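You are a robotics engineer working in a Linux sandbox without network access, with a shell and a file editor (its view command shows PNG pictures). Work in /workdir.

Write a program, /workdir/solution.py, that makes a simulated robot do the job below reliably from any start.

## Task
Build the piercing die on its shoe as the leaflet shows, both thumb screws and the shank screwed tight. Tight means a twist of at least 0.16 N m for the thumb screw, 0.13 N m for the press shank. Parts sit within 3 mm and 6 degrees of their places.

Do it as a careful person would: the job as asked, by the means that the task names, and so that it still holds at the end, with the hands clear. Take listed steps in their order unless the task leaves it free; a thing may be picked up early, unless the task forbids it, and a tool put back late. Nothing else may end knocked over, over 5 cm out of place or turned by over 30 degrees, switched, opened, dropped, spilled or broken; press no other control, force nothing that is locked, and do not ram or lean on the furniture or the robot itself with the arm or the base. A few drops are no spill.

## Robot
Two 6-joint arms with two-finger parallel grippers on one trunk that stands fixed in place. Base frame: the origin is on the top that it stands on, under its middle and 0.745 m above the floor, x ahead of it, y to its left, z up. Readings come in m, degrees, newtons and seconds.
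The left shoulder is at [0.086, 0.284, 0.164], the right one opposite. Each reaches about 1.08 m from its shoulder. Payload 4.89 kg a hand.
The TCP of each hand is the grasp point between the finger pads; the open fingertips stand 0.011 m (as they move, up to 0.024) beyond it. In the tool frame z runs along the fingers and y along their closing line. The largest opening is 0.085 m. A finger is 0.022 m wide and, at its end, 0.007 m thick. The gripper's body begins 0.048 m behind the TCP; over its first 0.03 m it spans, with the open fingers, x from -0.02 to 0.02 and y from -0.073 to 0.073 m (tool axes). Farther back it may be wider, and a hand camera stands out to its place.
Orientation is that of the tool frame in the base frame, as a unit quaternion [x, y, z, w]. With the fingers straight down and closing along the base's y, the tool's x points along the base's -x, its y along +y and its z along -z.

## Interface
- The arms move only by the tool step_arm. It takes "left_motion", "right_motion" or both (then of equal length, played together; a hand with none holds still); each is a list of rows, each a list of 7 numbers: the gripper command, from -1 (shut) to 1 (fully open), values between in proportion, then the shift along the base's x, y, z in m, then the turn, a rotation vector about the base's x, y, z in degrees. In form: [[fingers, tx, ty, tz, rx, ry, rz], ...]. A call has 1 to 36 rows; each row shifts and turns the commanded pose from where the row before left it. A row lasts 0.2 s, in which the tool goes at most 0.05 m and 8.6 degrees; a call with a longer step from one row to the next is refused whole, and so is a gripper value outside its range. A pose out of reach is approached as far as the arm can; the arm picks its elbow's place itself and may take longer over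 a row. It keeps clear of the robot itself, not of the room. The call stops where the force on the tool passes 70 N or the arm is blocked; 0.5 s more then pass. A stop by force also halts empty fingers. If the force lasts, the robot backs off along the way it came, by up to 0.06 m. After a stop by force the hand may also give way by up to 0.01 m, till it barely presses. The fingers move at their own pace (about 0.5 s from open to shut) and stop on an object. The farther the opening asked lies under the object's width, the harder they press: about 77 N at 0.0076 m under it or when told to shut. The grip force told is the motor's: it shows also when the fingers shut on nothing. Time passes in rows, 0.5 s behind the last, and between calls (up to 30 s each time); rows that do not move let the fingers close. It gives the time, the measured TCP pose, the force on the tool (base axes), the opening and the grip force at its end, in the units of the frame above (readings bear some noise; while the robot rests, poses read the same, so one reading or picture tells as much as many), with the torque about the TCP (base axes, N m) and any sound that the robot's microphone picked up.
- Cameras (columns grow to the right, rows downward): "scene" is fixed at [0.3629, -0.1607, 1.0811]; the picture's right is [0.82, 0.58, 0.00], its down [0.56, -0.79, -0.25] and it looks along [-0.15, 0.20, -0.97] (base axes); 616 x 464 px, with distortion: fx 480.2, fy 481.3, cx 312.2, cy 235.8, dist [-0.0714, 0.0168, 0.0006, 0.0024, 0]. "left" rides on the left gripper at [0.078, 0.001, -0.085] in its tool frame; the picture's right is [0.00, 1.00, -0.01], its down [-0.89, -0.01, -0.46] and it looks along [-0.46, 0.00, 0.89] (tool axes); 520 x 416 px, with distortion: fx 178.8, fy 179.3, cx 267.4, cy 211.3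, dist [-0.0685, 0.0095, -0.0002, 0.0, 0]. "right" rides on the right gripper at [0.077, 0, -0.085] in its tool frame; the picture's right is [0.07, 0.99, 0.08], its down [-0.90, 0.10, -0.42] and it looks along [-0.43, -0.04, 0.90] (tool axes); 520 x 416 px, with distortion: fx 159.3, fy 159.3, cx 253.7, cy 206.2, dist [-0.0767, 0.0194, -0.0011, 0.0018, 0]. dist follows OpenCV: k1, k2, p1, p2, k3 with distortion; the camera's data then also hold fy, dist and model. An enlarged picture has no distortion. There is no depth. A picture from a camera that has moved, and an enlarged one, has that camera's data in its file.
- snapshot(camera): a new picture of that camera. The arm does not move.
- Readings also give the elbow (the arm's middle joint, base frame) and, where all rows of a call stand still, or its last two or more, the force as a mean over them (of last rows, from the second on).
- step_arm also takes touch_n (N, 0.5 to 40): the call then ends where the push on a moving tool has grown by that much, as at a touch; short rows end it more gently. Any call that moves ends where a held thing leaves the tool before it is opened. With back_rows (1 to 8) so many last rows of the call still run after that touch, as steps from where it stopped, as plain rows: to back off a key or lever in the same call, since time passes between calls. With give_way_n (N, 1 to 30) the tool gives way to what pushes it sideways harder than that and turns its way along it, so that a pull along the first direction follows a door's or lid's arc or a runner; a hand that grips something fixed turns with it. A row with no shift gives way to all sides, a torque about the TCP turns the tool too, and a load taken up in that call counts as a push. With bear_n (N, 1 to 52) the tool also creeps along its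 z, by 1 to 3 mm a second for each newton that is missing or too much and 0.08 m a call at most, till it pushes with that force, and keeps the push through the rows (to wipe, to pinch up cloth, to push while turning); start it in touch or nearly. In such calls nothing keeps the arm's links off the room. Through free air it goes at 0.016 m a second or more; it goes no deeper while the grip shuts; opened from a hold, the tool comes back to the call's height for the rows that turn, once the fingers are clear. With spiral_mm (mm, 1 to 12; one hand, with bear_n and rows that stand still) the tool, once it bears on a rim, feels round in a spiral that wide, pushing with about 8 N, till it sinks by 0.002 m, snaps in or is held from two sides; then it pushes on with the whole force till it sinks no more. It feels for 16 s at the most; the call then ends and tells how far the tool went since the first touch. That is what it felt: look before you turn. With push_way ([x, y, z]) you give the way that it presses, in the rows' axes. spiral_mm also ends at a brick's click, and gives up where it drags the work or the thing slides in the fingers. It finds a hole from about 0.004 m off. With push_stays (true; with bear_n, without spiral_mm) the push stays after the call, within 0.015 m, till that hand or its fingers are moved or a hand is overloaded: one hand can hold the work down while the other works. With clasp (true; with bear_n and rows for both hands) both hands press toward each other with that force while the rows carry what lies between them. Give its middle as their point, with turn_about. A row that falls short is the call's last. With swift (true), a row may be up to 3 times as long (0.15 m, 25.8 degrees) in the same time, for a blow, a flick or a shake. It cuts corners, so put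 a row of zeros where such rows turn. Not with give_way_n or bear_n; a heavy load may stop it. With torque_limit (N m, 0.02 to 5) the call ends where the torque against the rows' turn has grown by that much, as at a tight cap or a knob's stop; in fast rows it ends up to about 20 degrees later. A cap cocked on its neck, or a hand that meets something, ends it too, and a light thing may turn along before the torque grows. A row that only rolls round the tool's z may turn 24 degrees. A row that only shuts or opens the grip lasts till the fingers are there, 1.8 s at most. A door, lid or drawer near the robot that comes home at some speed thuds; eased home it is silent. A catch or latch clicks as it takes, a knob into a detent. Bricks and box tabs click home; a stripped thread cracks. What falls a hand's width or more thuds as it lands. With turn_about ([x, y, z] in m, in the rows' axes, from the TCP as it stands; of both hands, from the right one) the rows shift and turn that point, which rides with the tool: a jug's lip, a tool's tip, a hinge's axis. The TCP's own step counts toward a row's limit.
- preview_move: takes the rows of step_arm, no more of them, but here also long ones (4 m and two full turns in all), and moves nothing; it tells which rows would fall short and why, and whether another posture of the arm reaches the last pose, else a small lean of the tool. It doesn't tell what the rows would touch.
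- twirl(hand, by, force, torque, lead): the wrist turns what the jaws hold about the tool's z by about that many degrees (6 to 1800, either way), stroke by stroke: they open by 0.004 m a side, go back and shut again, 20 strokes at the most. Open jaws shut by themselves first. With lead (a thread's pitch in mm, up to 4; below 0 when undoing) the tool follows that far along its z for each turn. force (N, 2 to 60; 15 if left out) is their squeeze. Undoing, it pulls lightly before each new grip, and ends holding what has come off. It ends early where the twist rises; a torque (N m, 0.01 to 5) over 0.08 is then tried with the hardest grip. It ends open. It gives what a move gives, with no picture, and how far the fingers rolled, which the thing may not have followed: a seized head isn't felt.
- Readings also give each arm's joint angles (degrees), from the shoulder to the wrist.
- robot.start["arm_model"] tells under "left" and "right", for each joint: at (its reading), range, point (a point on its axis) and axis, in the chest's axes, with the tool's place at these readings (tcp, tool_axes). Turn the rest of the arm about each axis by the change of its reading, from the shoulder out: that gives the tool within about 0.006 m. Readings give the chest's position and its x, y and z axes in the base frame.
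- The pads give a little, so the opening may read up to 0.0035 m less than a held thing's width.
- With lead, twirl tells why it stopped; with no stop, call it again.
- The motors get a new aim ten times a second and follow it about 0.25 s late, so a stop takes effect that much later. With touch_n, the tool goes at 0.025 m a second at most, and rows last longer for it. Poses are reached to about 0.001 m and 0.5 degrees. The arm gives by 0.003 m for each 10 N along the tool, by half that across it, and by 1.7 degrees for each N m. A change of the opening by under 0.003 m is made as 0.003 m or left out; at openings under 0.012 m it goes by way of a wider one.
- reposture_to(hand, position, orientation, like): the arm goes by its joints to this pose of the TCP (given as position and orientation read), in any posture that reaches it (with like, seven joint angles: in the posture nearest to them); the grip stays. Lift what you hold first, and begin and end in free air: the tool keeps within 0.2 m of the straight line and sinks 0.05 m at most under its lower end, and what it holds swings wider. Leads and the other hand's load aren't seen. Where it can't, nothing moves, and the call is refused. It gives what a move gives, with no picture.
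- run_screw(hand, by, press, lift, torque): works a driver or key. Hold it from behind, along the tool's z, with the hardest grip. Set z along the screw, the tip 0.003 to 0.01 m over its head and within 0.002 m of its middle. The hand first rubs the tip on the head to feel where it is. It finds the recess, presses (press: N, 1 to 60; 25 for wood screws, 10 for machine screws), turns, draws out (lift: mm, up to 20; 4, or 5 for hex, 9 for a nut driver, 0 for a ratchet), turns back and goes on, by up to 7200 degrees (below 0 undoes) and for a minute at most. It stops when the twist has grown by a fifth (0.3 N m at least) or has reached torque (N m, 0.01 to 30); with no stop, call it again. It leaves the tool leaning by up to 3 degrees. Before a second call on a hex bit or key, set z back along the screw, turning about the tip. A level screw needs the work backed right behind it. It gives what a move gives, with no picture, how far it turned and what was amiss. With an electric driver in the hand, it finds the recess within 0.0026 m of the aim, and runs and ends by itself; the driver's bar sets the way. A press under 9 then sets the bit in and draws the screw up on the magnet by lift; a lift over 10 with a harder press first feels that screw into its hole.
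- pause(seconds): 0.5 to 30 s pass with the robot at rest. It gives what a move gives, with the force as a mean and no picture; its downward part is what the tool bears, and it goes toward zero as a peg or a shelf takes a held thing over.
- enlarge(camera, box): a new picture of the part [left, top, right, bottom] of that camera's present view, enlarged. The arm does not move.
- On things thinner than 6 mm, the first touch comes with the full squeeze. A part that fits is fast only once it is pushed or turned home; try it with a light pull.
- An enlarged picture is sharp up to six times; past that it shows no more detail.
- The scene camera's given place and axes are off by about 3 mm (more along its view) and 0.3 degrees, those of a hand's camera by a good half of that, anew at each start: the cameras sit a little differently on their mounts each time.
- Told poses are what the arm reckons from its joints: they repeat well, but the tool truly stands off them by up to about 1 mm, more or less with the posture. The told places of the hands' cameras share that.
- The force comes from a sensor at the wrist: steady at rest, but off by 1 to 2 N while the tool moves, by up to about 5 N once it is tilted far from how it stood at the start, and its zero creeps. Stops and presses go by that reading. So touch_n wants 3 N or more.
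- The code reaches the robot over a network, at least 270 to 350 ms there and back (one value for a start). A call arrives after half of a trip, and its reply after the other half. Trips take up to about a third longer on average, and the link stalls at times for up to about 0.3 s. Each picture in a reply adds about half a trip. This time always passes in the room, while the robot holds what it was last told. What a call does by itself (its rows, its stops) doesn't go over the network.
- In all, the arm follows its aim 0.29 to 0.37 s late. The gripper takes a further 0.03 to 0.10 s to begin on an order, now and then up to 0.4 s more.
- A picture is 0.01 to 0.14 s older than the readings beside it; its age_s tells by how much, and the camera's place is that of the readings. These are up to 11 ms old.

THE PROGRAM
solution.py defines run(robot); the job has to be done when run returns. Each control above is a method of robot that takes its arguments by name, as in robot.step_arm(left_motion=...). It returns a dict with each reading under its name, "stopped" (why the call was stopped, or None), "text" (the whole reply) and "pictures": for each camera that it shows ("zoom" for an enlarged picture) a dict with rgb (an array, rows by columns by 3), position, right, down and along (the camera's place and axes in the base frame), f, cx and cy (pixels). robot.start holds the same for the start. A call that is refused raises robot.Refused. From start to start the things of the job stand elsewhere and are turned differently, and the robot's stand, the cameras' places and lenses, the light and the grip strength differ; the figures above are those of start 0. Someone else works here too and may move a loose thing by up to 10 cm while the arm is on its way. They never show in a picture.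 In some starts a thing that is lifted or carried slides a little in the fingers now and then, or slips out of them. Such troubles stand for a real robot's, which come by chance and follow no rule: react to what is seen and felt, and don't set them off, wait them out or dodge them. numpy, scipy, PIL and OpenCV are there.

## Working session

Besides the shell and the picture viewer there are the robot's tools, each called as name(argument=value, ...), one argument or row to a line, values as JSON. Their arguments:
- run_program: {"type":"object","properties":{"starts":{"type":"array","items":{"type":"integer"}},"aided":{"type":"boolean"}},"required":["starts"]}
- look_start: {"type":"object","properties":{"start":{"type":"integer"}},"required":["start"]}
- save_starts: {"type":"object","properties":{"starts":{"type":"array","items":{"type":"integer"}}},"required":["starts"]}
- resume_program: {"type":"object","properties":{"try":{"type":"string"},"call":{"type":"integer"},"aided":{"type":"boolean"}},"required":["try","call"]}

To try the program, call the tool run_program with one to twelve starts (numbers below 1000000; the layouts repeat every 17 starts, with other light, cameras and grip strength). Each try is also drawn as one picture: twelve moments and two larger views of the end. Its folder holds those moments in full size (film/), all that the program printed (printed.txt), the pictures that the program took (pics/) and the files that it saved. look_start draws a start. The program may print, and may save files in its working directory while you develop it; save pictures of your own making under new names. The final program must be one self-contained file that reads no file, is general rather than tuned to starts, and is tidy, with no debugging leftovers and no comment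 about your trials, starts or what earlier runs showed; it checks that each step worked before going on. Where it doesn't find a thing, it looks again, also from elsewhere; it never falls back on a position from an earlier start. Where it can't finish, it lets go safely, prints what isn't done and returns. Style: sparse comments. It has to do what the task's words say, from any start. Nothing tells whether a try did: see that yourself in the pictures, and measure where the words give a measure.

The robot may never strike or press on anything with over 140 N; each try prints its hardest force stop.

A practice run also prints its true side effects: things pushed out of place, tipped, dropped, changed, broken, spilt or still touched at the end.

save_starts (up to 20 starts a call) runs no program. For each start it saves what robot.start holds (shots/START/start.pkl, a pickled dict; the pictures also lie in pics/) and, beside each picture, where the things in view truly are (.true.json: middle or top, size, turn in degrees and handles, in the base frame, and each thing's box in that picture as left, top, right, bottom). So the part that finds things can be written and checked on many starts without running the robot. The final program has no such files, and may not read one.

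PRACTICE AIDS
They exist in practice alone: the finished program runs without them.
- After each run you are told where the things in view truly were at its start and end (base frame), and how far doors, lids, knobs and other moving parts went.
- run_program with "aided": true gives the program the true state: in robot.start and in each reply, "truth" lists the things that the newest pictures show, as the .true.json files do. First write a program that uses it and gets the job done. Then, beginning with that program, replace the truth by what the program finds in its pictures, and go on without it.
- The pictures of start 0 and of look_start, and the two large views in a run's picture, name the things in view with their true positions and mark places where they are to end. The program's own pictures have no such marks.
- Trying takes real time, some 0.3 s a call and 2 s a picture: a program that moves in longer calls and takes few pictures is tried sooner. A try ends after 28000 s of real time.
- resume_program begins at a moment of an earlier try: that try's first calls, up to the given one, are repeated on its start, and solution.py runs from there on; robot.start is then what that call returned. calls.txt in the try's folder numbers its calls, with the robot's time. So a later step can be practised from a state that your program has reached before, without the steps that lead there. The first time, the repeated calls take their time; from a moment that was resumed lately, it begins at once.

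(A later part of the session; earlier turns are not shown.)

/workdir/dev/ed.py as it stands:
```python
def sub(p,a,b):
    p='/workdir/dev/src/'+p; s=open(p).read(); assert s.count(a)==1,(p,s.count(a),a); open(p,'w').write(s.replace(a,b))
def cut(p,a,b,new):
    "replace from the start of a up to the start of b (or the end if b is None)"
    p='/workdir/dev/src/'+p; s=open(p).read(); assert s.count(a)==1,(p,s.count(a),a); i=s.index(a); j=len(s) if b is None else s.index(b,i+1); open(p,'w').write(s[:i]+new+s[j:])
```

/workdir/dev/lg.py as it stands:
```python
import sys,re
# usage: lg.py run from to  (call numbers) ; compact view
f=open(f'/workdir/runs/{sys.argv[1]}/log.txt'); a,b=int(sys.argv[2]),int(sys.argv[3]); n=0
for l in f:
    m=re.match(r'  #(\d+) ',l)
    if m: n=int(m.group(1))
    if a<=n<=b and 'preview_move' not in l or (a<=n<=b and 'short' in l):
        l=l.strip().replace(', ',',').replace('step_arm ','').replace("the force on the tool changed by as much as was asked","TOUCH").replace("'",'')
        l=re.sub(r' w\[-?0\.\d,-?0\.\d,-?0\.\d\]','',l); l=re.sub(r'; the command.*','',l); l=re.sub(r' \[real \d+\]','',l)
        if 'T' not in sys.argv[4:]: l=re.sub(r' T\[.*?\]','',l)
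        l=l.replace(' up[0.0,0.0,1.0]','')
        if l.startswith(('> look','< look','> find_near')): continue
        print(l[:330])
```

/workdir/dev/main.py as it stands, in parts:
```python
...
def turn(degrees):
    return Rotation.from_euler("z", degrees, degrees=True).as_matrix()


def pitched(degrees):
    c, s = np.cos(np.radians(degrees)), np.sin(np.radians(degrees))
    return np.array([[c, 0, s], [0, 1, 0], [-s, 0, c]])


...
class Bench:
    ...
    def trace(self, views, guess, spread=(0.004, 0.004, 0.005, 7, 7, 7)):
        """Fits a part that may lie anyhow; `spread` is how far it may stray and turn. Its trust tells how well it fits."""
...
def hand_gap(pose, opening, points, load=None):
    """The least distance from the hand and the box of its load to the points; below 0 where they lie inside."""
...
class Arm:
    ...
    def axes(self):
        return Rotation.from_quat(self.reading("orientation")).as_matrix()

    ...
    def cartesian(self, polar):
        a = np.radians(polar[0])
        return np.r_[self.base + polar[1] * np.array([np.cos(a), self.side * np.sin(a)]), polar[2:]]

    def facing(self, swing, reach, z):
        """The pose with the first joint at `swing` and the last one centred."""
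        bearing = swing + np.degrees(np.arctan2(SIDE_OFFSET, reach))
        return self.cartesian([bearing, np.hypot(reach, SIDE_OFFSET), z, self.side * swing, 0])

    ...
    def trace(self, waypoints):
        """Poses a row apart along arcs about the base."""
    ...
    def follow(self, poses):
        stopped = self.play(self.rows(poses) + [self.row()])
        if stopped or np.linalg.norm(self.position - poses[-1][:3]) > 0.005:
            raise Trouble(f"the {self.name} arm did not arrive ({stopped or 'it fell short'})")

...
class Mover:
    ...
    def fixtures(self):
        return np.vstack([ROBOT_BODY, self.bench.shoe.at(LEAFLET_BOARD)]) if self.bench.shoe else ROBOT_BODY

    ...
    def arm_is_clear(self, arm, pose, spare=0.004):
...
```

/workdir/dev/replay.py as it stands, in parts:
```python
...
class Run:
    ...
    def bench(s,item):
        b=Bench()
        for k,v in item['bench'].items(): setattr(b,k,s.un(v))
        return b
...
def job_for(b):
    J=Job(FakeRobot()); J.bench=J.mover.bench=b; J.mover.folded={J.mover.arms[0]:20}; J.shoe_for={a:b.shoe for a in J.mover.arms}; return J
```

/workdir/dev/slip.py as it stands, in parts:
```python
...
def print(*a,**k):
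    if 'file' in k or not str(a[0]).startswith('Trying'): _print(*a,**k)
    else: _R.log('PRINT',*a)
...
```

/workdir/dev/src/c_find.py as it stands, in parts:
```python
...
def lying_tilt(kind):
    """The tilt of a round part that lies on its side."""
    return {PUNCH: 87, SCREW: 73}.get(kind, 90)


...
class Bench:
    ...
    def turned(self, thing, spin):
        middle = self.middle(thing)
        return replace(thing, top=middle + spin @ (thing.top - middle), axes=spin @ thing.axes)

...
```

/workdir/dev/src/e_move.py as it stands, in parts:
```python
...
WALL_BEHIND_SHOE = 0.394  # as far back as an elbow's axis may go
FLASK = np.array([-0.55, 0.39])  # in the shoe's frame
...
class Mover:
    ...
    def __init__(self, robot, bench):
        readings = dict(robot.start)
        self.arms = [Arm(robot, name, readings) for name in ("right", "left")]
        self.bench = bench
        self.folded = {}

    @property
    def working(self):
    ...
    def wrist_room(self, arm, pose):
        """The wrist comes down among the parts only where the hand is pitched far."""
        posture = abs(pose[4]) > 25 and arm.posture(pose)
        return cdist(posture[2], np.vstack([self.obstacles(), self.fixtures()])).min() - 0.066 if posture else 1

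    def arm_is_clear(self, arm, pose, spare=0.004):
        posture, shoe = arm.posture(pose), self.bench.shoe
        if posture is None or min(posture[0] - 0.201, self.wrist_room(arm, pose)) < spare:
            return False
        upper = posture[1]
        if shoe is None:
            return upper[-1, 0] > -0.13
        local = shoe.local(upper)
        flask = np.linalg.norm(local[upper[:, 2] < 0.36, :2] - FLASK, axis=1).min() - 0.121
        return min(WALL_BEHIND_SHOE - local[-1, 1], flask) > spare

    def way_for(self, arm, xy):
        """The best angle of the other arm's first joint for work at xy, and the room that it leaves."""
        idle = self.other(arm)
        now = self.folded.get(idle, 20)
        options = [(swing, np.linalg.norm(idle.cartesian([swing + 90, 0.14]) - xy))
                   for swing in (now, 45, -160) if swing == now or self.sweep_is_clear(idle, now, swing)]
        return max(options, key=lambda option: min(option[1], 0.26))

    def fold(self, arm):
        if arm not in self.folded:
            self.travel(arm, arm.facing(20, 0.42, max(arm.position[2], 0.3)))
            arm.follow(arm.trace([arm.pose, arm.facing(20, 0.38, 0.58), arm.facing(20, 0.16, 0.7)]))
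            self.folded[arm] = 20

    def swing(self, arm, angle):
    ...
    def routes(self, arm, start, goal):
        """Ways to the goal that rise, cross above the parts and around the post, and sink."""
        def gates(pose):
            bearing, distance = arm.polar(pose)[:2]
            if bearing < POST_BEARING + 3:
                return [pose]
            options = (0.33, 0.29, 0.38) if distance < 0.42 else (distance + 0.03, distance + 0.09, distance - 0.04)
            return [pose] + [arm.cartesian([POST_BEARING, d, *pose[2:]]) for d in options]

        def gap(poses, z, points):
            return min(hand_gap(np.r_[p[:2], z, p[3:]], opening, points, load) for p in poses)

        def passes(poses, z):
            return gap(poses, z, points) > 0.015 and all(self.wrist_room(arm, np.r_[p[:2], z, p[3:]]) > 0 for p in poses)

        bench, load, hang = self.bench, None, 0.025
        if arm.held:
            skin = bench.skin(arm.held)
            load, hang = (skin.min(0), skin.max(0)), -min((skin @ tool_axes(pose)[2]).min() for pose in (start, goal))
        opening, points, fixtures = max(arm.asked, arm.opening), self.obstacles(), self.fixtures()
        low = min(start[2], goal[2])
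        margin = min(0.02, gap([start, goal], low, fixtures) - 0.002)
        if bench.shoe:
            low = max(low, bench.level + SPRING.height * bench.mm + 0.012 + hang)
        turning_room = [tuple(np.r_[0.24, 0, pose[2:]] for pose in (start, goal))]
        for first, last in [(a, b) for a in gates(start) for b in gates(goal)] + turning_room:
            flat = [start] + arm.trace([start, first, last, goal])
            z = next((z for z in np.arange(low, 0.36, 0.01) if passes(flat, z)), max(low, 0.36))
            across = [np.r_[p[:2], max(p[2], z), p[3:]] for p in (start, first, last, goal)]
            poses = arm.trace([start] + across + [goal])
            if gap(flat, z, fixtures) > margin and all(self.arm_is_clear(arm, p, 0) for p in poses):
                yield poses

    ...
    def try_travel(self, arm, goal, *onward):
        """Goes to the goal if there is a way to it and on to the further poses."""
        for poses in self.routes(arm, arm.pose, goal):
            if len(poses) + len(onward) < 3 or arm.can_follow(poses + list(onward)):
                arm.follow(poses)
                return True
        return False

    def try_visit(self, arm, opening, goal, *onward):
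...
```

```bash
cd /workdir && cat dev/src/a_parts.py && sed -n 1,482p dev/src/c_find.py | head -260
```

```text
"""Builds the piercing die on its shoe, in the order of the leaflet."""
from collections import Counter
from contextlib import suppress
from dataclasses import dataclass, field, replace
from functools import cache, partial
from itertools import product

import cv2
import numpy as np
from scipy.optimize import least_squares
from scipy.spatial import KDTree
from scipy.spatial.distance import cdist
from scipy.spatial.transform import Rotation

UP = np.array([0.0, 0.0, 1.0])


class Trouble(Exception):
    """A step did not work."""


class Slipped(Trouble):
    """The held part has left the fingers."""


# ---------------------------------------------------------------- the kit


@dataclass(frozen=True)
class Kind:
    """A part in drawing units (about a millimetre; the true scale is measured on the shoe)."""

    name: str
    colour: str
    width: float
    height: float
    length: float = 0  # 0 for round parts
    rims: tuple = ()  # circles seen from above: x, y, radius, depth under the top
    grip: float = 0  # how far the fingertips reach under the top
    stem: tuple = ()  # width and length of each thinner piece under the head
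    chamfer: float = 1  # at the lower end
    push: float = 15  # N that it may be pressed home with
    twist: float = 0  # N m that count as tight


def pair(x, radius, depth=0):
    return (x, 0, radius, depth), (-x, 0, radius, depth)


PILLAR_X, SCREW_X, PUNCH_X = 68.4, 46.3, 25.1
PIN_SEATS = ((0, 38.2), (43.4, -38.2), (-43.4, -38.2))

SHOE = Kind("shoe", "grey", 107.6, 32, 195.4,
            pair(PILLAR_X, 8.6, depth=0.7) + pair(PUNCH_X, 11.8, depth=0.5) + tuple((*p, 4.6, 0.7) for p in PIN_SEATS))
CLAMP = Kind("clamp", "black", 38, 14, 28)
FOOT = Kind("arm foot", "black", 210, 11, 210)
RACK = Kind("rack", "wood", 100, 19.5, 180)
PIN = Kind("gauge pin", "black", 13, 30, rims=((0, 0, 5.5, 0), (0, 0, 6.5, 1)), grip=14, stem=((7.8, 12),), chamfer=2, push=50)
BUTTON = Kind("die button", "brass", 22, 24, rims=((0, 0, 10.1, 0), (0, 0, 4.75, 0)), grip=12, push=52)
PILLAR = Kind("guide pillar", "steel", 16, 108, rims=((0, 0, 6, 0), (0, 0, 8, 2)), grip=28, chamfer=2, push=50)
RING = Kind("spacer ring", "black", 25, 18, rims=((0, 0, 12.1, 0), (0, 0, 9.3, 0)), grip=11, chamfer=0.6)
STRIPPER = Kind("stripper plate", "green", 43.7, 8, 171.5, pair(PILLAR_X, 9.1) + pair(PUNCH_X, 5.2), grip=12)
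SPRING = Kind("die spring", "red", 32, 38, rims=((0, 0, 15.6, 0), (0, 0, 9.2, 0)), grip=24, chamfer=0.5)
PUNCH_PLATE = Kind("punch plate", "steel", 43.5, 10, 171.5, pair(PILLAR_X, 9.6) + pair(SCREW_X, 4.3) + pair(PUNCH_X, 5.8), grip=14)
PUNCH = Kind("piercing punch", "steel", 14, 62, rims=((0, 0, 6, 0), (0, 0, 7, 1)), grip=13, stem=((7.8, 52),), chamfer=0.3)
TOP_PLATE = Kind("top plate", "blue", 43.6, 14, 115.3, pair(SCREW_X, 4) + ((0, 0, 7.2, 0),), grip=12.3)
SCREW = Kind("thumb screw", "black", 23.6, 39.5, rims=((0, 0, 11.2, 0),), grip=12, stem=((10, 10), (6, 19.5)), chamfer=0.5, twist=0.16)
SHANK = Kind("press shank", "steel", 25, 50, rims=((0, 0, 11, 0), (0, 0, 12.5, 1.5)), grip=18, stem=((12, 8),), chamfer=1.5, twist=0.13)

KIT = {PIN: 3, BUTTON: 2, PILLAR: 2, RING: 2, STRIPPER: 1, SPRING: 2, PUNCH_PLATE: 1, PUNCH: 2, TOP_PLATE: 1, SCREW: 2,
       SHANK: 1}
RACKED = {PILLAR: 114, PIN: 36, PUNCH: 68, SCREW: 45.5, SHANK: 64}  # their tops' heights in the racks
RACK_LOADS = (PILLAR, PIN), (PUNCH, SCREW, SHANK)
ON_STAND = STRIPPER, PUNCH_PLATE


# ---------------------------------------------------------------- finding things


@dataclass(eq=False)
class Thing:
    """A part: the middle of its top face and its axes (x along a plate, z out of the top)."""

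    kind: Kind
    top: np.ndarray
    axes: np.ndarray = field(default_factory=lambda: np.eye(3))
    trust: float = 1.0
    fallen: bool = False

    @property
    def yaw(self):
        return np.degrees(np.arctan2(-self.axes[0, 1], self.axes[1, 1]))

    @property
    def tilt(self):
        return float(np.degrees(np.arccos(np.clip(self.axes[2, 2], -1, 1))))

    @property
    def lying(self):
        return 45 < self.tilt < 135

    @property
    def overturned(self):
        return self.tilt > (135 if self.kind.length else 45)

    def at(self, points):
        return self.top + np.asarray(points) @ self.axes.T

    def local(self, points):
        return (points - self.top) @ self.axes


def squared(thing):
    """The same thing; a round one is turned about its own axis till its y axis is level."""
    x, y, _ = thing.axes[:, 2]
    return thing if thing.kind.length else replace(thing, axes=turn(np.degrees(np.arctan2(y, x + 1e-6))) @ pitched(thing.tilt))


def corners(kind, z=0.0):
    return np.array([[-1, -1, 1], [1, -1, 1], [1, 1, 1], [-1, 1, 1]]) * [kind.length / 2, kind.width / 2, z]


def outline(kind, z=0.0):
    if not kind.length:
        return circle(0, 0, kind.width / 2, z, 24)
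    c = corners(kind, z)
    return np.vstack([line(c[i - 1], c[i], int(np.linalg.norm(c[i] - c[i - 1]) / 2.5)) for i in range(4)])


def top_edges(kind):
    rims = [circle(x, y, radius, -depth) for x, y, radius, depth in kind.rims]
    return np.vstack(rims + [outline(kind)] * bool(kind.length))


def sections(kind):
    """A round part as cylinders: radius, upper depth, lower depth."""
    depths = kind.height - np.cumsum([0] + [length for _, length in kind.stem[::-1]])[::-1]
    radii = [kind.width / 2] + [width / 2 for width, _ in kind.stem]
    return list(zip(radii, [0, *depths], depths))


@cache
def surface(kind):
    """Points on a part's sides and top, too close together for a finger to pass between."""
    def spaced(low, high, step):
        return np.linspace(low, high, int((high - low) / step) + 2)

    if not kind.length:
        return np.vstack([circle(0, 0, radius, -depth, 24)[:, :3] for radius, upper, lower in sections(kind)
                          for depth in spaced(upper, lower, 12)])
    x, y = kind.length / 2, kind.width / 2
    top = [(a, b, 0) for a in spaced(-x, x, 8) for b in spaced(-y, y, 8)]
    return np.vstack([top] + [outline(kind, -depth)[:, :3] for depth in spaced(0, kind.height, 12)])


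def bore(kind):
    return kind.rims[1][2] if kind in (BUTTON, RING, SPRING) else 0


@cache
def profile(kind):
    """The depths and radii of a round part's corners."""
    points = [(depth, radius) for radius, upper, lower in sections(kind) for depth in (upper + 0.01, lower)]
    (_, head), (_, foot), face = points[0], points[-1], kind.rims[0][2]
    return np.array([(0, face), (head - face, head), *points[1:-1], (kind.height - kind.chamfer, foot),
                     (kind.height, foot - 0.6 * kind.chamfer)])


def visible_edges(kind, eye):
    """A part's outline and the end that faces `eye`, a place in its own frame."""
    if kind.length:
        return placed(top_edges(kind), -UP * kind.height * (eye[2] < 0), np.eye(3))
    edges = [circle(0, 0, radius, -depth, int(2 * radius) + 24) for depth, radius in profile(kind)]
    bearing, distance = np.arctan2(eye[1], eye[0]), np.hypot(*eye[:2])
    for (radius, upper, lower), side in product(sections(kind), (-1, 1)):
        a = bearing + side * np.arccos(min(radius / (distance + 1e-9), 1))
        x, y = radius * np.cos(a), radius * np.sin(a)
        edges.append(line((x, y, -upper - 1), (x, y, 1 - lower), int(4 * np.sqrt((lower - upper) * distance / np.linalg.norm(eye))) + 1))
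    edges = np.vstack(edges)
    sight = unit(eye - edges[:, :3])
    across = np.cross(sight, edges[:, 3:])
    rays = edges[:, :3] + np.linspace(-1, 1, 31)[:, None, None] * kind.height * sight + [[0.35 * unit(across)], [-0.35 * unit(across)]]
    solid = np.hypot(rays[..., 0], rays[..., 1]) < np.interp(-rays[..., 2], *profile(kind).T, 0, 0)
    edges = [edges[~solid.any(1).all(0) & (np.linalg.norm(across, axis=1) > 0.15 + 0.45 * (edges[:, 5] == 0))]]
    if abs(eye[2]) > 0.6 * distance:
        rims = profile(kind)[[0] if eye[2] > 0 else [-1, 2] if kind.stem else [-1]]
        edges += [circle(0, 0, r, -depth, int(2 * r) + 24) for depth, r in (*rims, (rims[0, 0], bore(kind))) if r]
    return np.vstack(edges)


def face_points(kind, tilt=0):
    """Points that show a part's colour from above."""
    if kind.length:
        x, y = 0.45 * kind.length, 0.4 * kind.width
        return np.vstack([line((-x, side * y, 0), (x, side * y, 0), 20) for side in (-1, 1)])
    radius, _, head = sections(kind)[0]
    if 45 < tilt < 135:
        return np.vstack([line((0, y * radius, -2), (0, y * radius, 2 - head), 8) for y in (-0.4, 0, 0.4)])
    return circle(0, 0, (radius + bore(kind)) / 2, -head * (tilt > 90), 16)


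def lying_tilt(kind):
    """The tilt of a round part that lies on its side."""
    return {PUNCH: 87, SCREW: 73}.get(kind, 90)


def ramp(value, zero, one):
    return np.clip((value - zero) / (one - zero), 0, 1)


def likeness(colour, log):
    """How well white-balanced log colours fit a named colour, from 0 to 1."""
    warm, yellow, light = log[..., 0] - log[..., 1], log[..., 1] - log[..., 2], log.mean(-1)
    neutral = ramp(np.hypot(warm - 0.02, yellow - 0.02), 0.17, 0.09)
    return {
        "red": lambda: ramp(warm, 0.33, 0.48),
        "green": lambda: ramp(warm, -0.08, -0.18) * ramp(yellow, -0.1, 0.02),
        "blue": lambda: ramp(warm + yellow, -0.15, -0.33) * ramp(yellow, 0.0, -0.1),
        "brass": lambda: np.maximum(ramp(yellow, 0.1, 0.3), ramp(light, 0.5, 0.7)) * ramp(warm, 0.5, 0.35),
        "wood": lambda: ramp(warm + yellow, 0.15, 0.3) * ramp(light, -0.25, -0.05),
        "black": lambda: neutral * ramp(light, 0.45, 0.2),
        "steel": lambda: np.maximum(neutral, ramp(light, 0.6, 0.75)) * ramp(light, -0.6, -0.35),
        "grey": lambda: neutral,
    }[colour]().astype(np.float32)


class Bench:
    """What is known of the bench: the shoe, the racks, the parts that lie about and those built in."""

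    SLOTS = np.array([(x, y, 0) for x in (-60, 0, 60) for y in (-25, 0, 25)])
    STAND = 0.02

    def __init__(self):
        self.mm = 0.00096
        self.white = np.zeros(3)
        self.shoe = None
        self.racks, self.loose, self.built = [], [], []
        self.missed = []  # parts as they were thought to lie when a pick failed

    @property
    def level(self):
        return self.shoe.top[2] - SHOE.height * self.mm

    def things(self):
        if self.shoe is None:
            return []
        clamps = [Thing(CLAMP, self.shoe.at(np.array([x, 0, CLAMP.height - SHOE.height]) * self.mm), self.shoe.axes) for x in (-112, 112)]
        feet = [Thing(FOOT, np.r_[base, self.rest_height(FOOT)]) for base in BASES.values()]
        return [self.shoe] + clamps + feet + self.racks + self.loose + self.built

    def floor(self, xy):
        return max([self.level] + [t.top[2] for t in self.things() if t.kind.length and self.covers(t, xy)])

    def needed(self, kind):
        return KIT[kind] - sum(t.kind is kind for t in self.built)

    def stock(self, kind):
        return sorted((t for t in self.loose if t.kind is kind), key=lambda t: -t.trust)[:self.needed(kind)]

    def missing(self):
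        return [kind for kind in KIT if len(self.stock(kind)) < self.needed(kind)]

    def rest_height(self, kind):
        return self.level + RACKED.get(kind, kind.height) * self.mm + self.STAND * (kind in ON_STAND)

    def edges(self, thing):
        return placed(top_edges(thing.kind), thing.top, thing.axes, self.mm)

    def skin(self, thing):
        return thing.at(surface(thing.kind) * self.mm)

    def middle(self, thing):
        return thing.at(-UP * thing.kind.height * self.mm / 2)

    def turned(self, thing, spin):
        middle = self.middle(thing)
        return replace(thing, top=middle + spin @ (thing.top - middle), axes=spin @ thing.axes)

    def flipped(self, thing):
        return squared(self.turned(thing, thing.axes @ np.diag([1, -1, -1]) @ thing.axes.T))

    def apart(self, a, b):
        return np.linalg.norm(self.middle(a) - self.middle(b))

    def doubt(self, thing):
        self.loose.remove(thing)
        self.missed.append(thing)

    def misses(self, thing):
        return sum(t.kind is thing.kind and self.apart(t, thing) < 0.008 for t in self.missed)

    def covers(self, thing, xy, margin=0.0):
        d = np.abs((xy - thing.top[:2]) @ thing.axes[:2, :2])
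        half = np.array([thing.kind.length or thing.kind.width, thing.kind.width]) * self.mm / 2
        return (d < half + margin).all(-1)

    def search(self, views, kind, z, low, high, yaws=None, scales=(1.0,), count=1, allowed=None, tinted=True, step=None, tilt=0):
        """The best matches of a kind with its top at height z, as (score, thing, scale)."""
        if kind.length and yaws is None:
            rough = self.search(views, kind, z, low, high, np.arange(0, 180, 4.0), scales, count + 4, allowed, tinted, 0.0032)
            fine = [self.search(views, kind, z, t.top[:2] - 0.005, t.top[:2] + 0.005, t.yaw + np.arange(-3, 3.1, 1.5))[0]
                    for score, t, _ in rough if score > 0.2]
            return sorted(fine, key=lambda match: -match[0])[:count]
        step = step or (0.0016 if kind.length else 0.0008)
        pad = max(0.6 * kind.length, 0.6 * kind.width, kind.height * bool(tilt)) * self.mm + 0.004
        plane = Plane(views, z, np.array(low) - pad, np.array(high) + pad, step)
        tint = likeness(kind.colour, plane.log - self.white) if tinted else plane.seen.astype(np.float32)
        seen = plane.seen.astype(np.float32)
        options = [(yaw, scale) for yaw in ([0.0] if yaws is None else yaws) for scale in scales]
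        model = visible_edges(kind, 1e5 * pitched(tilt)[2]) if tilt else top_edges(kind), face_points(kind, tilt)
        best, choice = np.zeros(seen.shape), np.zeros(seen.shape, int)
        for i, (yaw, scale) in enumerate(options):
            edges, face = (placed(e, 0, turn(yaw) @ pitched(tilt), self.mm * scale) for e in model)
            visible = np.maximum(plane.gather(seen, face, 1), 0.6)
            score = plane.match(edges) / visible * ramp(plane.gather(tint * seen, face, 1) / visible, 0.2, 0.75)
            choice[score > best] = i
            best = np.maximum(best, score)
        if bore(kind) and not tilt:
            light = np.ascontiguousarray(plane.log.mean(2))
            inside = plane.gather(light, circle(0, 0, bore(kind) * 0.5 * self.mm), 1)
            best *= ramp(plane.gather(light, face, 1) - inside, 0.02, 0.15)
        best *= ((plane.xy >= low) & (plane.xy <= high)).all(2)
        if allowed:
            best *= allowed(plane.xy)
        found = []
        for _ in range(count):
            cell = np.unravel_index(best.argmax(), best.shape)
            yaw, scale = options[choice[cell]]
            top = np.r_[plane.xy[cell], z - (tilt == 180) * sections(kind)[0][2] * self.mm]
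            found.append((best[cell], Thing(kind, top, turn(yaw) @ pitched(tilt)), scale))
            best[self.covers(found[-1][1], plane.xy, kind.width * self.mm * 0.2)] = 0
        return found

    def refine(self, views, thing, rise=0.0002, bands=(0.0015, 0.0008, 0.0005)):
        """Fits a level part; its height may stray by about `rise`."""
        def moved(p):
```

```bash
cd /workdir && sed -n 261,482p dev/src/c_find.py
```

```text
            return Thing(thing.kind, p[:3], turn(p[3]))

        spread = [0.003, 0.003, rise, 2.0 if thing.kind.length else 0.001]
        p, support = fit(views, lambda p, _: self.edges(moved(p)), [*thing.top, thing.yaw], spread, bands)
        return moved(p), support

    def find_near(self, views, thing, reach, rise=0.0002):
        """The thing as the pictures show it within `reach` of where it should be, or None."""
        yaws = thing.yaw + np.arange(-6, 6.1, 1.5) if thing.kind.length else None
        score, found, _ = self.search(views, thing.kind, thing.top[2], thing.top[:2] - reach, thing.top[:2] + reach, yaws)[0]
        if score < 0.35:
            return None
        found, support = self.refine(views, found, rise)
        return found if support > 0.3 else None

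    def find_built(self, view, plate):
        """A built-in plate, by the edges that no other part hides and by the shank's top; None if it isn't seen."""
        edges, above = self.edges(plate), [t for t in self.built if t.top[2] > plate.top[2] + 0.003]
        for thing in above:
            sight = view.place - edges[:, :3]
            passing = edges[:, :3] + np.linspace(0, thing.top[2] - plate.top[2], 5)[:, None, None] * sight / sight[:, 2:]
            edges = edges[~self.covers(thing, passing[..., :2]).any(0)]
        shanks = [self.edges(Thing(SHANK, np.r_[plate.top[:2], t.top[2]])) for t in above if t.kind is SHANK]
        model = np.vstack([edges] + shanks) - np.r_[plate.top, 0, 0, 0]

        def moved(p, _=None):
            return placed(model, plate.top + (p[0], p[1], 0), turn(p[2]))

        steps = np.arange(-4.8, 4.9, 0.8)
        options = np.array([(x / 1000, y / 1000, yaw) for x in steps for y in steps for yaw in steps])
        best = options[edge_scores(view, np.array([moved(p) for p in options]), 1.5).argmax()]
        p, support = fit([view], moved, best, [0.001, 0.001, 1], (0.001, 0.0005))
        return Thing(plate.kind, plate.top + (p[0], p[1], 0), turn(p[2]) @ plate.axes) if support > 0.3 else None

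    def find_held(self, view, tool, held, doubt):
        """A held part in the tool frame; it counts as slid where that fits the picture better by over `doubt`."""
        model = placed(visible_edges(held.kind, held.local(tool.local(view.place)) / self.mm), 0, held.axes, self.mm)

        def slid(p, _=None):
            return placed(model, tool.at(held.at(p[:3])), tool.axes @ pitched(p[3]))

        tilts = np.linspace(-16, 16, 2 * int(max(held.kind.length / 2, held.kind.height) / 8) + 1)
        options = np.array([(x, 0, z, t) for x in np.arange(-7, 7.1) / 1000 for z in np.arange(-14, 4.1) / 1000 for t in tilts])
        scores = edge_scores(view, np.array([slid(p) for p in options]), max(0.0004 / view.pixel(tool.at(held.top)), 1))
        scores -= 0.04 * np.linalg.norm(options / [0.002, 1, 0.012, 4], axis=1)  # a part slides downward, if at all
        if scores.max() < scores[np.linalg.norm(options / [0.002, 1, 0.003, 4], axis=1) < 0.65].max() + doubt:
            return held
        p = fit([view], slid, options[scores.argmax()], [0.0005, 0.0003, 0.001, 1], (0.001, 0.0005, 0.0003))[0]
        return Thing(held.kind, held.at(p[:3] * [1, 0, 1]), pitched(p[3]) @ held.axes)

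    def trace(self, views, guess, spread=(0.004, 0.004, 0.005, 7, 7, 7)):
        """Fits a part that may lie anyhow; `spread` is how far it may stray and turn. Its trust tells how well it fits."""
        kind, random = guess.kind, np.random.default_rng(0)
        centre = np.r_[0, 0, -kind.height / 2, 0, 0, 0]
        spread = np.array(spread) * np.r_[1, 1, 1, 50 / np.maximum([50, kind.length, kind.length], max(kind.height, 50))]

        def models(changes, view):
            axes = Rotation.from_rotvec(changes[:, 3:], degrees=True).as_matrix() @ guess.axes
            edges = ((shown[view] - centre).reshape(-1, 3) @ axes.transpose(0, 2, 1)).reshape(len(axes), -1, 6)
            edges[..., :3] = edges[..., :3] * self.mm + self.middle(guess) + changes[:, None, :3]
            return edges

        def scores(changes, blur):
            return np.sort([edge_scores(v, models(changes, v), max(round(blur / v.pixel(guess.top)), 1)) for v in views], axis=0)

        for share in (1, 1, 0.6, 0.4, 0.25, 0.15, 0.08):
            shown = {view: visible_edges(kind, guess.local(view.place) / self.mm) for view in views}
            changes = random.normal(size=(150, 6)) * spread * share * np.linspace(0, 1, 150)[:, None] ** 0.5
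            changes[:, 3:] = changes[:, 3:] @ turn(guess.yaw).T
            quality = np.average(scores(changes, 0.0012 * share), 0, np.r_[0.5, np.ones(len(views) - 1)])
            best = changes[quality.argmax()]
            axes = Rotation.from_rotvec(best[3:], degrees=True).as_matrix() @ guess.axes
            guess = Thing(kind, self.middle(guess) + best[:3] - axes @ centre[:3] * self.mm, axes, quality.max(), fallen=True)
        guess = squared(guess)
        face = guess.at(face_points(kind, guess.tilt)[:, :3] * self.mm)
        tints = [likeness(kind.colour, sample(v.log, v.project(face)[None]) - self.white).mean() for v in views]
        guess.trust *= ramp(np.median(tints), 0.15, 0.6)
        return guess

    def fade_known(self, views):
        """Plays down the edges of known things, which could be taken for those of a fallen part."""
        for view, thing in product(views, sorted(self.things(), key=lambda t: t.top[2])):
            kind, face, faded = thing.kind, corners(thing.kind), 0.35
            if kind.length and kind is not CLAMP:
                areas = [(face + 2 * np.sign(face), faded), (face - 2 * np.sign(face), 1)]
            else:
                areas = [(surface(kind) * [1.1, 1.1, 1], faded)]
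            for points, worth in areas + [(circle(x, y, radius + 2, -depth)[:, :3], faded) for x, y, radius, depth in kind.rims]:
                view.paint(view.worth, thing.at(points * self.mm), worth)

    def is_possible(self, thing):
        """Whether a part could be there, where nothing else is."""
        if thing.kind in RACKED and thing.tilt < 12 and abs(thing.top[2] - self.rest_height(thing.kind)) < 0.004:
            points = thing.top[None]
        else:
            points = thing.at(-UP * thing.kind.height * self.mm * np.array([[0.1], [0.5], [0.9]]))
        for other in self.things():
            depth = other.top[2] - points[:, 2]
            if (self.covers(other, points[:, :2], -0.004) & (depth > 0.003) & (depth < other.kind.height * self.mm)).any():
                return False
        return self.skin(thing)[:, 2].min() > self.level - 0.004

    def find_fallen(self, views, kind, xy, reach):
        """Where an unknown part may be about xy, likeliest first: upright, head down or lying, on whatever is there."""
        def look(z, supports, tilt=0, **options):
            def over(places):
                return np.any([self.covers(t, places, 0.03 + kind.length * self.mm) for t in supports], axis=0) | (not supports)

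            matches = self.search(views, kind, z, xy - reach, xy + reach, count=6, allowed=over, tilt=tilt, **options)
            return [thing for score, thing, _ in matches if score > 0.15 and self.is_possible(thing)][:3]

        plates = [t for t in self.loose if t.kind.length]
        levels = [(self.level, []), (self.rest_height(RACK), self.racks + plates), (self.shoe.top[2], [self.shoe] + plates)]
        levels += [(t.top[2], [t]) for t in self.built if t.kind.length][-2:]
        guesses = look(self.rest_height(kind), self.racks) if kind in RACKED else []
        for z, supports in levels:
            guesses += look(z + kind.height * self.mm, supports)
            if kind.stem:
                guesses += look(z + sections(kind)[0][2] * self.mm, supports, 180)
            if not kind.length:
                yaws = np.arange(0, 360 if kind.stem else 180, min(500 / kind.height, 12))
                guesses += look(z + kind.width * self.mm / 2, supports, lying_tilt(kind), yaws=yaws, step=kind.width * self.mm / 14)
        found = [self.trace(views, guess, (0.002, 0.002, 0.001, 1.5, 1.5, 7)) for guess in guesses]
        return sorted((t for t in found if t.trust > 0.25 and self.is_possible(t)), key=lambda t: -t.trust)

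    def pin_down(self, views, guess):
        """A fallen part as close pictures show it near the guess, or None."""
        kind = guess.kind
        guesses = self.find_fallen(views, kind, self.middle(guess)[:2], kind.height * self.mm / 2 + 0.015)[:4] + [guess]
        if not kind.length:
            guesses += [self.turned(thing, turn(angle) @ pitched(0 if thing.lying else min(800 / kind.height, 35)))
                        for thing in guesses for angle in (0, 90, 180, 270)]
        found = [self.trace(views, self.trace(views, thing)) for thing in guesses]
        best = max((t for t in found if t.trust > 0.33 and self.is_possible(t)), key=lambda t: t.trust, default=None)
        if best and not kind.length and np.sin(np.radians(best.tilt)) * kind.height < 3:
            best.axes = pitched(180 * (best.tilt > 90))
        return self.flipped(best) if best and best.tilt > 135 and not kind.stem else best

    def find_again(self, view, thing):
        """A loose part as the hand sees it from just above, or None."""
        if not thing.fallen:
            return self.find_near([view], thing, 0.006, 0.001 if thing.kind in ON_STAND else 0.0001)
        if thing.kind.length and thing.lying:  # just stood on its end
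            return thing
        found = self.trace([view], thing, (0.002, 0.002, 0, 0, 0, 3))
        return found if found.trust > 0.3 else None

    def is_upside_down(self, view, thing):
        """The punch plate has lettering on top, and the top plate has pockets underneath."""
        if thing.kind is PUNCH_PLATE:
            letters = thing.at(np.array([(x, y, 0) for x in range(-8, 9) for y in (-16, -13, 13, 16)]) * self.mm)
            return np.linalg.norm(sample(view.fields(1), view.project(letters)[None]), axis=2).mean() < 0.15
        pockets = placed(np.vstack([circle(x, 0, 8) for x in (-PUNCH_X, PUNCH_X)]), thing.top, thing.axes, self.mm)
        return thing.kind is TOP_PLATE and edge_scores(view, pockets[None], 1)[0] > 0.4

    def open_bench(self, xy):
        local = (xy - self.shoe.top[:2]) @ self.shoe.axes[:2, :2]
        free = (local[..., 1] > -0.25) & (np.linalg.norm(xy, axis=-1) > 0.058)
        for base in BASES.values():
            free &= np.linalg.norm(xy - base, axis=-1) > 0.085
        for thing in [self.shoe] + self.racks:
            free &= ~self.covers(thing, xy)
        return free

    def merged(self, views, low, high, old, matches):
        """What the matches show, and of the old things those that the pictures cannot show."""
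        things = [t for t in old if not self.in_view(views, t, low, high)]
        for score, match, _ in matches:
            known = any(t.kind is match.kind and np.linalg.norm(match.top - t.top) < 0.004 for t in old)
            if score > (0.35 if known or match.kind in RACKED else 0.48) and self.misses(match) < 2:
                thing = self.refine(views, match, 0.001 if match.kind.length else 0.0002, (0.002, 0.001))[0]
                shown = np.any([v.sees(self.edges(thing)[:, :3]) for v in views], axis=0).mean()
                thing.trust = (score + 0.15 * known) * shown
                things.append(thing)
        kept = []
        for thing in sorted(things, key=lambda t: (not t.kind.length, -t.trust)):
            if not any(self.covers(k, thing.top[:2], 0.011 if k.kind in RACKED else 0.003) for k in kept):
                kept.append(thing)
        return kept

    def rack_load(self, views, low, high, rack, kinds):
        slots, matches = rack.at(self.SLOTS * self.mm)[:, :2], []
        for kind in kinds:
            def in_slot(xy):
                return np.linalg.norm(xy[..., None, :] - slots, axis=-1).min(-1) < 0.003 + 0.1 * kind.height * self.mm

            matches += self.search(views, kind, self.rest_height(kind), rack.top[:2] - 0.08, rack.top[:2] + 0.08,
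                                   count=self.needed(kind), allowed=in_slot)
        return self.merged(views, low, high, [t for t in self.loose if t.kind in kinds and self.covers(rack, t.top[:2])], matches)

    def update(self, views, low, high):
        """Brings the racks and the loose parts up to date, as far as the pictures show this area."""
        old, self.racks = self.racks, []
        matches = self.search(views, RACK, self.rest_height(RACK), low, high, count=2, allowed=self.open_bench)
        self.racks = self.merged(views, low, high, old, matches)[:2]
        matches = [match for kind in KIT if kind not in RACKED and self.needed(kind) for match in
                   self.search(views, kind, self.rest_height(kind), low, high, count=self.needed(kind) + 1, allowed=self.open_bench)]
        old = [t for t in self.loose if not any(self.covers(rack, t.top[:2]) for rack in self.racks)]
        loose = self.merged(views, low, high, old, matches)
        loose = [t for t in loose if t.kind.length or not any(p.kind.length and self.covers(p, t.top[:2]) for p in loose)]
        for rack in self.racks:
            loads = [self.rack_load(views, low, high, rack, kinds) for kinds in RACK_LOADS]
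            loose += max(loads, key=lambda load: sum(t.trust for t in load))
        self.loose = loose

    def notice(self, view, xy, reach):
        """Adds parts that have newly turned up within `reach` of xy; returns whether there are any."""
        def vacant(places):
            return self.open_bench(places) & ~np.any([self.covers(t, places, 0.008) for t in self.things()], axis=0)

        matches = [self.search([view], kind, self.rest_height(kind), xy - reach, xy + reach, allowed=vacant)[0]
                   for kind in (BUTTON, RING, SPRING) if self.needed(kind)]
        new = [thing for score, thing, _ in matches if score > 0.6]
        self.loose += new
        return bool(new)

    def in_view(self, views, thing, low, high):
        inside = (thing.top[:2] > low).all() and (thing.top[:2] < high).all()
        rim = thing.at(outline(thing.kind)[:, :3] * self.mm * 1.15)
        return inside and any(v.sees(rim).all() and unit(v.place - thing.top)[2] > 0.8 for v in views)
```

```bash
cd /workdir && cat > dev/w1.py <<'E'
exec(open('/workdir/dev/replay.py').read())
for name,ai,pose,op in (('024_start163',1,[-.078,.105,.1996,170,0],0.085),('024_start165',1,[-.0689,.1668,.2099,159,0],0.085)):
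    R=Run(name); b=R.bench(R.items[-1]); J=job_for(b); m=J.mover; arm=m.arms[ai]; arm.asked=op; arm.readings[arm.name+'_opening']=op
    s=np.array(pose); g=arm.facing(20,0.42,0.3)
    for d in (0.25,0.27,0.29,0.33):
        gate=arm.cartesian([76,d,*s[2:]]); flat=arm.trace([s,gate,g])
        print(name,d,'gap',(np.array([hand_gap(q,op,m.fixtures()) for q in flat])*1000).astype(int)[:16],''.join('.X'[not m.arm_is_clear(arm,q,0)] for q in flat))
E
python3 dev/w1.py
```

```text
024_start163 0.25 gap [ 16   2  14  30  53  80 139 142 145 150 156 100 100 100 100 100] ...............................
024_start163 0.27 gap [ 11  -1  11  33  64 131 134 139 144 151 158 100 100 100 100 100] ..............................
024_start163 0.29 gap [ 10  -6   1  23  54  88  88  91 140 147 155 164 100 100 100 100] ..............................
024_start163 0.33 gap [  8 -12 -12   8  44  80  81  84  89 143 152 162 100 100 100 100] ..............................
024_start165 0.25 gap [ 61  46  49  63  81 145 148 153 157 162 100 100 100 100 100 100] ..XXXXXXXXXXXX...............
024_start165 0.27 gap [ 59  40  39  51  68 136 140 146 152 158 165 100 100 100 100 100] ..XXXXXXXXXXX................
024_start165 0.29 gap [ 57  34  29  38  55  82  85  90 147 155 163 100 100 100 100 100] ...XXXXXXX...................
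024_start165 0.33 gap [ 58  31  11  11  17  39  70  74  79  87 150 160 170 100 100 100] ..............................
```

```bash
cd /workdir && cp -r dev/src dev/src_v024 && cat > /tmp/e.py <<'E'
exec(open('/workdir/dev/ed.py').read())
f='e_move.py'
cut(f,"    def arm_is_clear(self, arm, pose, spare=0.004):","    def way_for(",'''    def arm_room(self, arm, pose):
        """The least room that the arm's links have in this pose."""
        posture, shoe = arm.posture(pose), self.bench.shoe
        if posture is None:
            return -1
        reach, upper, _ = posture
        if shoe is None:
            return min(reach - 0.201, upper[-1, 0] + 0.134)
        local = shoe.local(upper)
        flask = np.linalg.norm(local[upper[:, 2] < 0.36, :2] - FLASK, axis=1).min() - 0.121
        return min(reach - 0.201, self.wrist_room(arm, pose), WALL_BEHIND_SHOE - local[-1, 1], flask)

    def arm_is_clear(self, arm, pose):
        return self.arm_room(arm, pose) > 0.004

''')
sub(f,"all(self.wrist_room(arm, np.r_[p[:2], z, p[3:]]) > 0 for p in poses)","all(self.wrist_room(arm, np.r_[p[:2], z, p[3:]]) > spare for p in poses)")
sub(f,"        margin = min(0.02, gap([start, goal], low, fixtures) - 0.002)\n","        margin, spare = min(0.02, gap([start, goal], low, fixtures) - 0.002), np.clip(self.arm_room(arm, start) - 0.004, -0.04, 0)\n")
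sub(f,"all(self.arm_is_clear(arm, p, 0) for p in poses)","all(self.arm_room(arm, p) > spare for p in poses)")
sub(f,'''                arm.follow(poses)
                return True
        return False
''','''                self.stops = self.stops[-3:] + [arm.pose]
                arm.follow(poses)
                return True
        return self.back_out(arm) and self.try_travel(arm, goal, *onward)

    def back_out(self, arm):
        """Goes back to where it came from if the hand is hemmed in; returns whether it did."""
        while self.stops and not any(self.routes(arm, arm.pose, arm.facing(20, 0.42, 0.3))):
            stop = self.stops.pop()
            for poses in self.routes(arm, arm.pose, np.r_[stop[:2], 0.23, stop[3:]]):
                arm.follow(poses)
                return True
        return False
''')
sub(f,"        self.folded = {}\n","        self.folded = {}\n        self.stops = []  # where the working hand has last been\n")
sub(f,"            self.folded[arm] = 20\n","            self.folded[arm], self.stops = 20, []\n")
f='c_find.py'
sub(f,'''        if best and not kind.length and np.sin(np.radians(best.tilt)) * kind.height < 3:
            best.axes = pitched(180 * (best.tilt > 90))
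''','''        if best and not kind.length and np.sin(np.radians(best.tilt)) * kind.height < 3:
            best.axes = pitched(180 * (best.tilt > 90))
        elif best and not kind.length and abs(best.tilt - lying_tilt(kind)) * kind.height < 200:
            best = self.turned(best, turn(best.yaw) @ pitched(lying_tilt(kind)) @ best.axes.T)
''')
E
python3 /tmp/e.py; cat dev/ed.py; grep -n "arm_is_clear" dev/src/*.py | cut -c1-140
cat > dev/w1.py <<'E'
exec(open('/workdir/dev/replay.py').read())
for name,ai,pose,op,prev in (('024_start161',0,[.1317,.0089,.1996,-79,-27],0.029,[]),('024_start163',1,[-.078,.105,.1996,170,0],0.085,[(-.0728,.1673,138),(-.0588,.1257,-102)]),('024_start165',1,[-.0689,.1668,.2099,159,0],0.085,[(-.0219,.1485,-21)])):
    R=Run(name); b=R.bench(R.items[-1]); J=job_for(b); m=J.mover; arm=m.arms[ai]; arm.asked=op; arm.readings[arm.name+'_opening']=op
    s=np.array(pose); g=arm.facing(20,0.42,0.3)
    print(name,any(m.routes(arm,s,g)))
    for p in prev:
        q=np.array([p[0],p[1],0.23,p[2],0]); print('  back',any(m.routes(arm,s,q)),'out',any(m.routes(arm,q,g))); s=q
E
python3 dev/w1.py
```

```text
def sub(p,a,b):
    p='/workdir/dev/src/'+p; s=open(p).read(); assert s.count(a)==1,(p,s.count(a),a); open(p,'w').write(s.replace(a,b))
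def cut(p,a,b,new):
    "replace from the start of a up to the start of b (or the end if b is None)"
    p='/workdir/dev/src/'+p; s=open(p).read(); assert s.count(a)==1,(p,s.count(a),a); i=s.index(a); j=len(s) if b is None else s.index(b,i+1); open(p,'w').write(s[:i]+new+s[j:])
dev/src/e_move.py:65:    def arm_is_clear(self, arm, pose):
dev/src/e_move.py:157:        if self.way_for(arm, goal[:2])[1] < 0.19 or not self.arm_is_clear(arm, goal):
dev/src/f_job.py:292:                if not all(mover.arm_is_clear(arm, raised(pose, rise)) for rise in (0, 0.04 + kind.height * self.bench.
dev/src/f_job.py:298:                    cramped = not mover.arm_is_clear(arm, np.r_[pose[:2], 0.17, pose[3:]])
dev/src/f_job.py:418:            if mover.arm_is_clear(arm, pose) and (abs(pose[4]) < 25 or min(gap, room) > 0):
024_start161 True
024_start163 False
  back True out True
  back True out True
024_start165 False
  back True out False
```

```bash
cd /workdir && python3 - <<'E'
exec(open('/workdir/dev/ed.py').read())
sub('e_move.py',"(0.33, 0.29, 0.38) if","(0.33, 0.31, 0.29, 0.38) if")
E
python3 dev/w1.py | tail -3; python3 dev/lg.py 024_start165 700 738 | grep -v "^> \|TRUTH guide\|TRUTH die\|TRUTH gauge\|TRUTH str\|TRUTH spac" | cut -c1-200 | head -90
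```

```text
  back True out True
024_start165 False
  back True out False
#700 r n2 g13.2 d[0.0,0.0,0.0]  -> t1550 p[312.0,243.1,50.0] y29 lean[-0.1,0.3] F[0.5,-0.3,-0.2] o22.4/42
< close_on True
#701 r n6 g13.2 d[0.0,0.0,35.0]  -> t1552 p[311.9,243.1,84.7] y29 lean[-0.1,0.3] F[-0.8,-0.8,-1.8] o22.4/42
< pick right
#703 r n23 g13.2 d[-148.2,-293.4,106.3] w[-0.3,-0.2,25.3]  -> t1559 p[163.6,-49.9,190.7] y53 lean[0.2,-0.2] F[-0.1,-0.2,-1.8] o22.4/42
#704 enlarge  {camera: right,box: [209,201,313,284]} ->  PIC106
< find_held <thumb screw [-0.1,-0.0,12.3] yaw-0.0 up[-0.0,0.0,-1.0]>
#705 r n3 g13.2 d[0.1,-0.4,-25.9]  -> t1561 p[163.8,-50.5,165.0] y54 lean[0.2,0.4] F[0.2,-0.3,-0.9] o22.4/42
#706 r n13 g13.2 d[0.0,0.0,-25.4] {touch_n: 7} -> t1565 p[164.4,-50.5,142.6] y54 lean[-0.1,0.4] F[2.0,-0.8,0.2] o22.4/42 stopped in row 13 (right hand): TOUCH
TRUTH piercing punch [0.171,0.016,0.075] yaw 25.0 tilt 1 [0.046,0.105]
TRUTH piercing punch [0.166,-0.03,0.075] yaw -130.0 tilt 1 [0.046,0.105]
TRUTH punch plate [0.169,-0.007,0.09] yaw -96.0 tilt 1 [0.086,0.095]
TRUTH top plate [0.169,-0.008,0.102] yaw 85.0 tilt 1 [0.095,0.109]
#707 r n2 g30.2 d[0.0,0.0,0.0]  -> t1566 p[164.4,-50.5,142.5] y54 lean[-0.0,0.5] F[0.6,-0.1,-0.2] o30.8/0
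TRUTH piercing punch [0.171,0.016,0.075] yaw 25.0 tilt 2 [0.046,0.105]
TRUTH piercing punch [0.166,-0.031,0.075] yaw -130.0 tilt 2 [0.046,0.105]
TRUTH punch plate [0.17,-0.007,0.09] yaw -96.0 tilt 0 [0.086,0.095]
TRUTH top plate [0.169,-0.008,0.102] yaw 85.0 tilt 0 [0.095,0.108]
#708 r n4 g30.2 d[0.0,0.0,38.4]  -> t1568 p[164.2,-50.7,181.0] y54 lean[-0.0,0.5] F[0.0,0.3,-1.3] o30.8/0
< insert 0.003158
#710 r n9 g85.0 d[74.3,35.6,-13.8] w[-0.4,0.1,-60.8]  -> t1571 p[238.4,-15.1,167.0] y-7 lean[-0.2,0.0] F[-0.8,-0.4,-0.3] o85.1/0
#711 enlarge  {camera: right,box: [170,53,361,206]} ->  PIC107
< find_built <top plate [169.8,-7.3,108.3] yaw84.6>
< view_deck True
< deck <top plate [-1.7,-0.9,0.0] yaw1.4>
#713 r n9 g34.2 d[118.4,253.6,-80.6] w[0.1,-0.2,61.7]  -> t1575 p[356.8,238.8,86.2] y55 lean[0.4,-0.2] F[-0.2,-0.7,-0.1] o34.4/0
< hover_over [<thumb screw [356.8,238.5,37.7] yaw-0.0 up[0.0,-0.0,1.0]>,right,[ 0.3568  0.2385  0.0501 55.0445  0.    ]]
#714 enlarge  {camera: right,box: [205,167,321,260]} ->  PIC108
< find_near <thumb screw [355.4,238.9,37.7] yaw-0.0 up[0.0,-0.0,1.0]>
< find_again <thumb screw [355.4,238.9,37.7] yaw-0.0 up[0.0,-0.0,1.0]>
< notice False
#715 r n2 g34.2 d[-1.4,0.1,-16.8]  -> t1577 p[355.6,239.4,70.0] y55 lean[-0.1,-0.1] F[-0.3,-0.7,0.0] o34.4/0
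#716 r n2 g34.2 d[-0.1,-0.3,-0.4]  -> t1578 p[355.5,238.6,69.6] y55 lean[-0.1,-0.1] F[-0.8,-0.9,0.0] o34.4/0
#717 r n7 g34.2 d[0.0,0.0,-19.5] {touch_n: 6} -> t1581 p[355.2,238.4,49.8] y55 lean[-0.1,-0.1] F[0.0,0.2,-0.6] o34.4/0
#718 r n2 g13.2 d[0.0,0.0,0.0]  -> t1583 p[355.5,238.3,50.0] y55 lean[-0.1,-0.1] F[0.4,-0.1,-0.7] o22.4/42
< close_on True
#719 r n6 g13.2 d[0.0,0.0,35.0]  -> t1585 p[355.5,238.4,84.3] y55 lean[-0.1,-0.1] F[0.2,-0.2,-1.0] o22.4/43
< pick right
#721 r n21 g13.2 d[-181.8,-202.6,106.7] w[-0.0,-0.0,4.1]  -> t1591 p[173.2,35.9,191.6] y59 lean[0.0,0.0] F[-0.2,0.0,-0.9] o22.4/43
#722 enlarge  {camera: right,box: [209,202,313,285]} ->  PIC109
< find_held <thumb screw [-0.4,0.0,12.3] yaw-0.0 up[0.0,0.0,-1.0]>
#723 r n3 g13.2 d[0.5,-0.1,-26.8]  -> t1593 p[173.5,36.4,165.3] y59 lean[0.0,0.0] F[-0.5,0.1,-0.3] o22.4/43
#724 r n2 g13.2 d[0.1,-0.5,-0.3]  -> t1595 p[174.1,35.2,164.9] y59 lean[0.1,-0.1] F[-0.3,0.1,-0.5] o22.4/42
#725 r n2 g13.2 d[-0.4,0.4,-0.0]  -> t1596 p[174.1,35.3,164.9] y59 lean[0.0,0.0] F[-0.1,0.3,-0.6] o22.4/43
#726 r n2 g13.2 d[-0.3,0.3,-0.0]  -> t1598 p[173.2,35.9,164.7] y59 lean[0.0,0.0] F[-0.1,0.3,-0.5] o22.4/43
#727 r n13 g13.2 d[0.0,0.0,-25.1] {touch_n: 7} -> t1600 p[173.3,36.2,156.8] y59 lean[0.0,0.2] F[-0.3,-0.1,0.6] o22.4/42 stopped in row 8 (right hand): TOUCH
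#728 r n8 g13.2 d[-0.0,-0.1,0.0] {bear_n: 12,push_way: [0,0,-1]} -> t1603 p[174.1,36.9,156.4] y59 lean[0.2,0.1] F[-1.2,0.1,12.7] o22.4/42
TRUTH top plate [0.17,-0.008,0.102] yaw 85.0 tilt 0 [0.095,0.108]
#729 r n9 g13.2 d[0.0,0.0,-16.8] {touch_n: 7} -> t1604 p[174.2,37.2,155.4] y59 lean[0.0,0.0] F[-0.2,0.1,-0.7] o22.1/41 stopped in row 5 (right hand): TOUCH
#730 r n8 g13.2 d[-0.0,-0.0,0.0] {bear_n: 12,push_way: [0,0,-1]} -> t1607 p[174.3,37.5,153.6] y59 lean[0.2,0.4] F[-1.2,1.9,13.7] o22.1/41
#731 r n7 g13.2 d[0.0,0.0,-14.0] {touch_n: 7} -> t1609 p[174.1,37.0,152.1] y59 lean[-0.1,0.2] F[0.0,-0.4,-1.8] o22.1/41 stopped in row 5 (right hand): TOUCH
TRUTH punch plate [0.169,-0.007,0.09] yaw -96.0 tilt 0 [0.086,0.095]
#732 r n8 g13.2 d[0.0,0.0,0.0] {bear_n: 12,push_way: [0,0,-1],spiral_mm: 3} -> t1620 p[174.3,41.1,133.3] y60 lean[-0.9,-1.6] F[0.1,-0.8,0.4] o22.1/40 the right tool went since the first touch: [0.0001
TRUTH piercing punch [0.166,-0.031,0.075] yaw -130.0 tilt 1 [0.046,0.105]
#733 r n2 g30.2 d[0.0,0.0,0.0]  -> t1622 p[174.3,41.2,133.3] y60 lean[-0.9,-1.6] F[0.0,-0.6,0.0] o30.5/0
#734 r n4 g30.2 d[0.0,0.0,47.6]  -> t1624 p[174.0,41.1,181.5] y60 lean[-0.9,-1.4] F[-0.6,0.1,-1.4] o30.5/0
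< insert -0.006156
#736 r n10 g85.0 d[65.3,-56.6,-14.3] w[0.7,-1.5,-67.2]  -> t1627 p[239.5,-14.9,166.9] y-7 lean[0.1,-0.0] F[-0.4,0.1,-0.9] o85.1/0
#737 enlarge  {camera: right,box: [168,51,360,204]} ->  PIC110
< find_built <top plate [169.9,-7.4,108.3] yaw84.8>
< view_deck True
< deck <top plate [-1.8,-1.0,0.0] yaw1.6>
```

```bash
cd /workdir && cat dev/z3.py && python3 dev/z3.py 024_165:704 024_165:722; grep -n "0.31, 0.29" dev/src/e_move.py | head -2
```

```text
exec(open('/workdir/dev/replay.py').read())
imgs=[]
for s in sys.argv[1:]:
    r,c=s.split(':'); R=Run(r.replace('_','_start')); it=[i for i in R.of('find_held') if i['call']<=int(c)][-1]
    b=R.bench(it); a=R.un(it['args'])
    if not isinstance(a[1],Thing): a=[a[0],Thing(None,a[1],a[2])]+a[3:]
    v,tool,h=a[:3]; n=b.find_held(*a); im=(v.rgb*1.3*(0.6+0.4*v.free[...,None])).clip(0,255).astype(np.uint8)
    for t,col in ((n,(255,0,0)),(h,(0,255,0))): draw(v,placed(visible_edges(t.kind,t.local(tool.local(v.place))/b.mm),tool.at(t.top),tool.axes@t.axes,b.mm)[::2],col,img=im)
    cv2.putText(im,s,(5,30),0,1,(255,255,0),2); imgs.append(im)
sheet(imgs,3,0.8)
106:            options = (0.33, 0.31, 0.29, 0.38) if distance < 0.42 else (distance + 0.03, distance + 0.09, distance - 0.04)
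```

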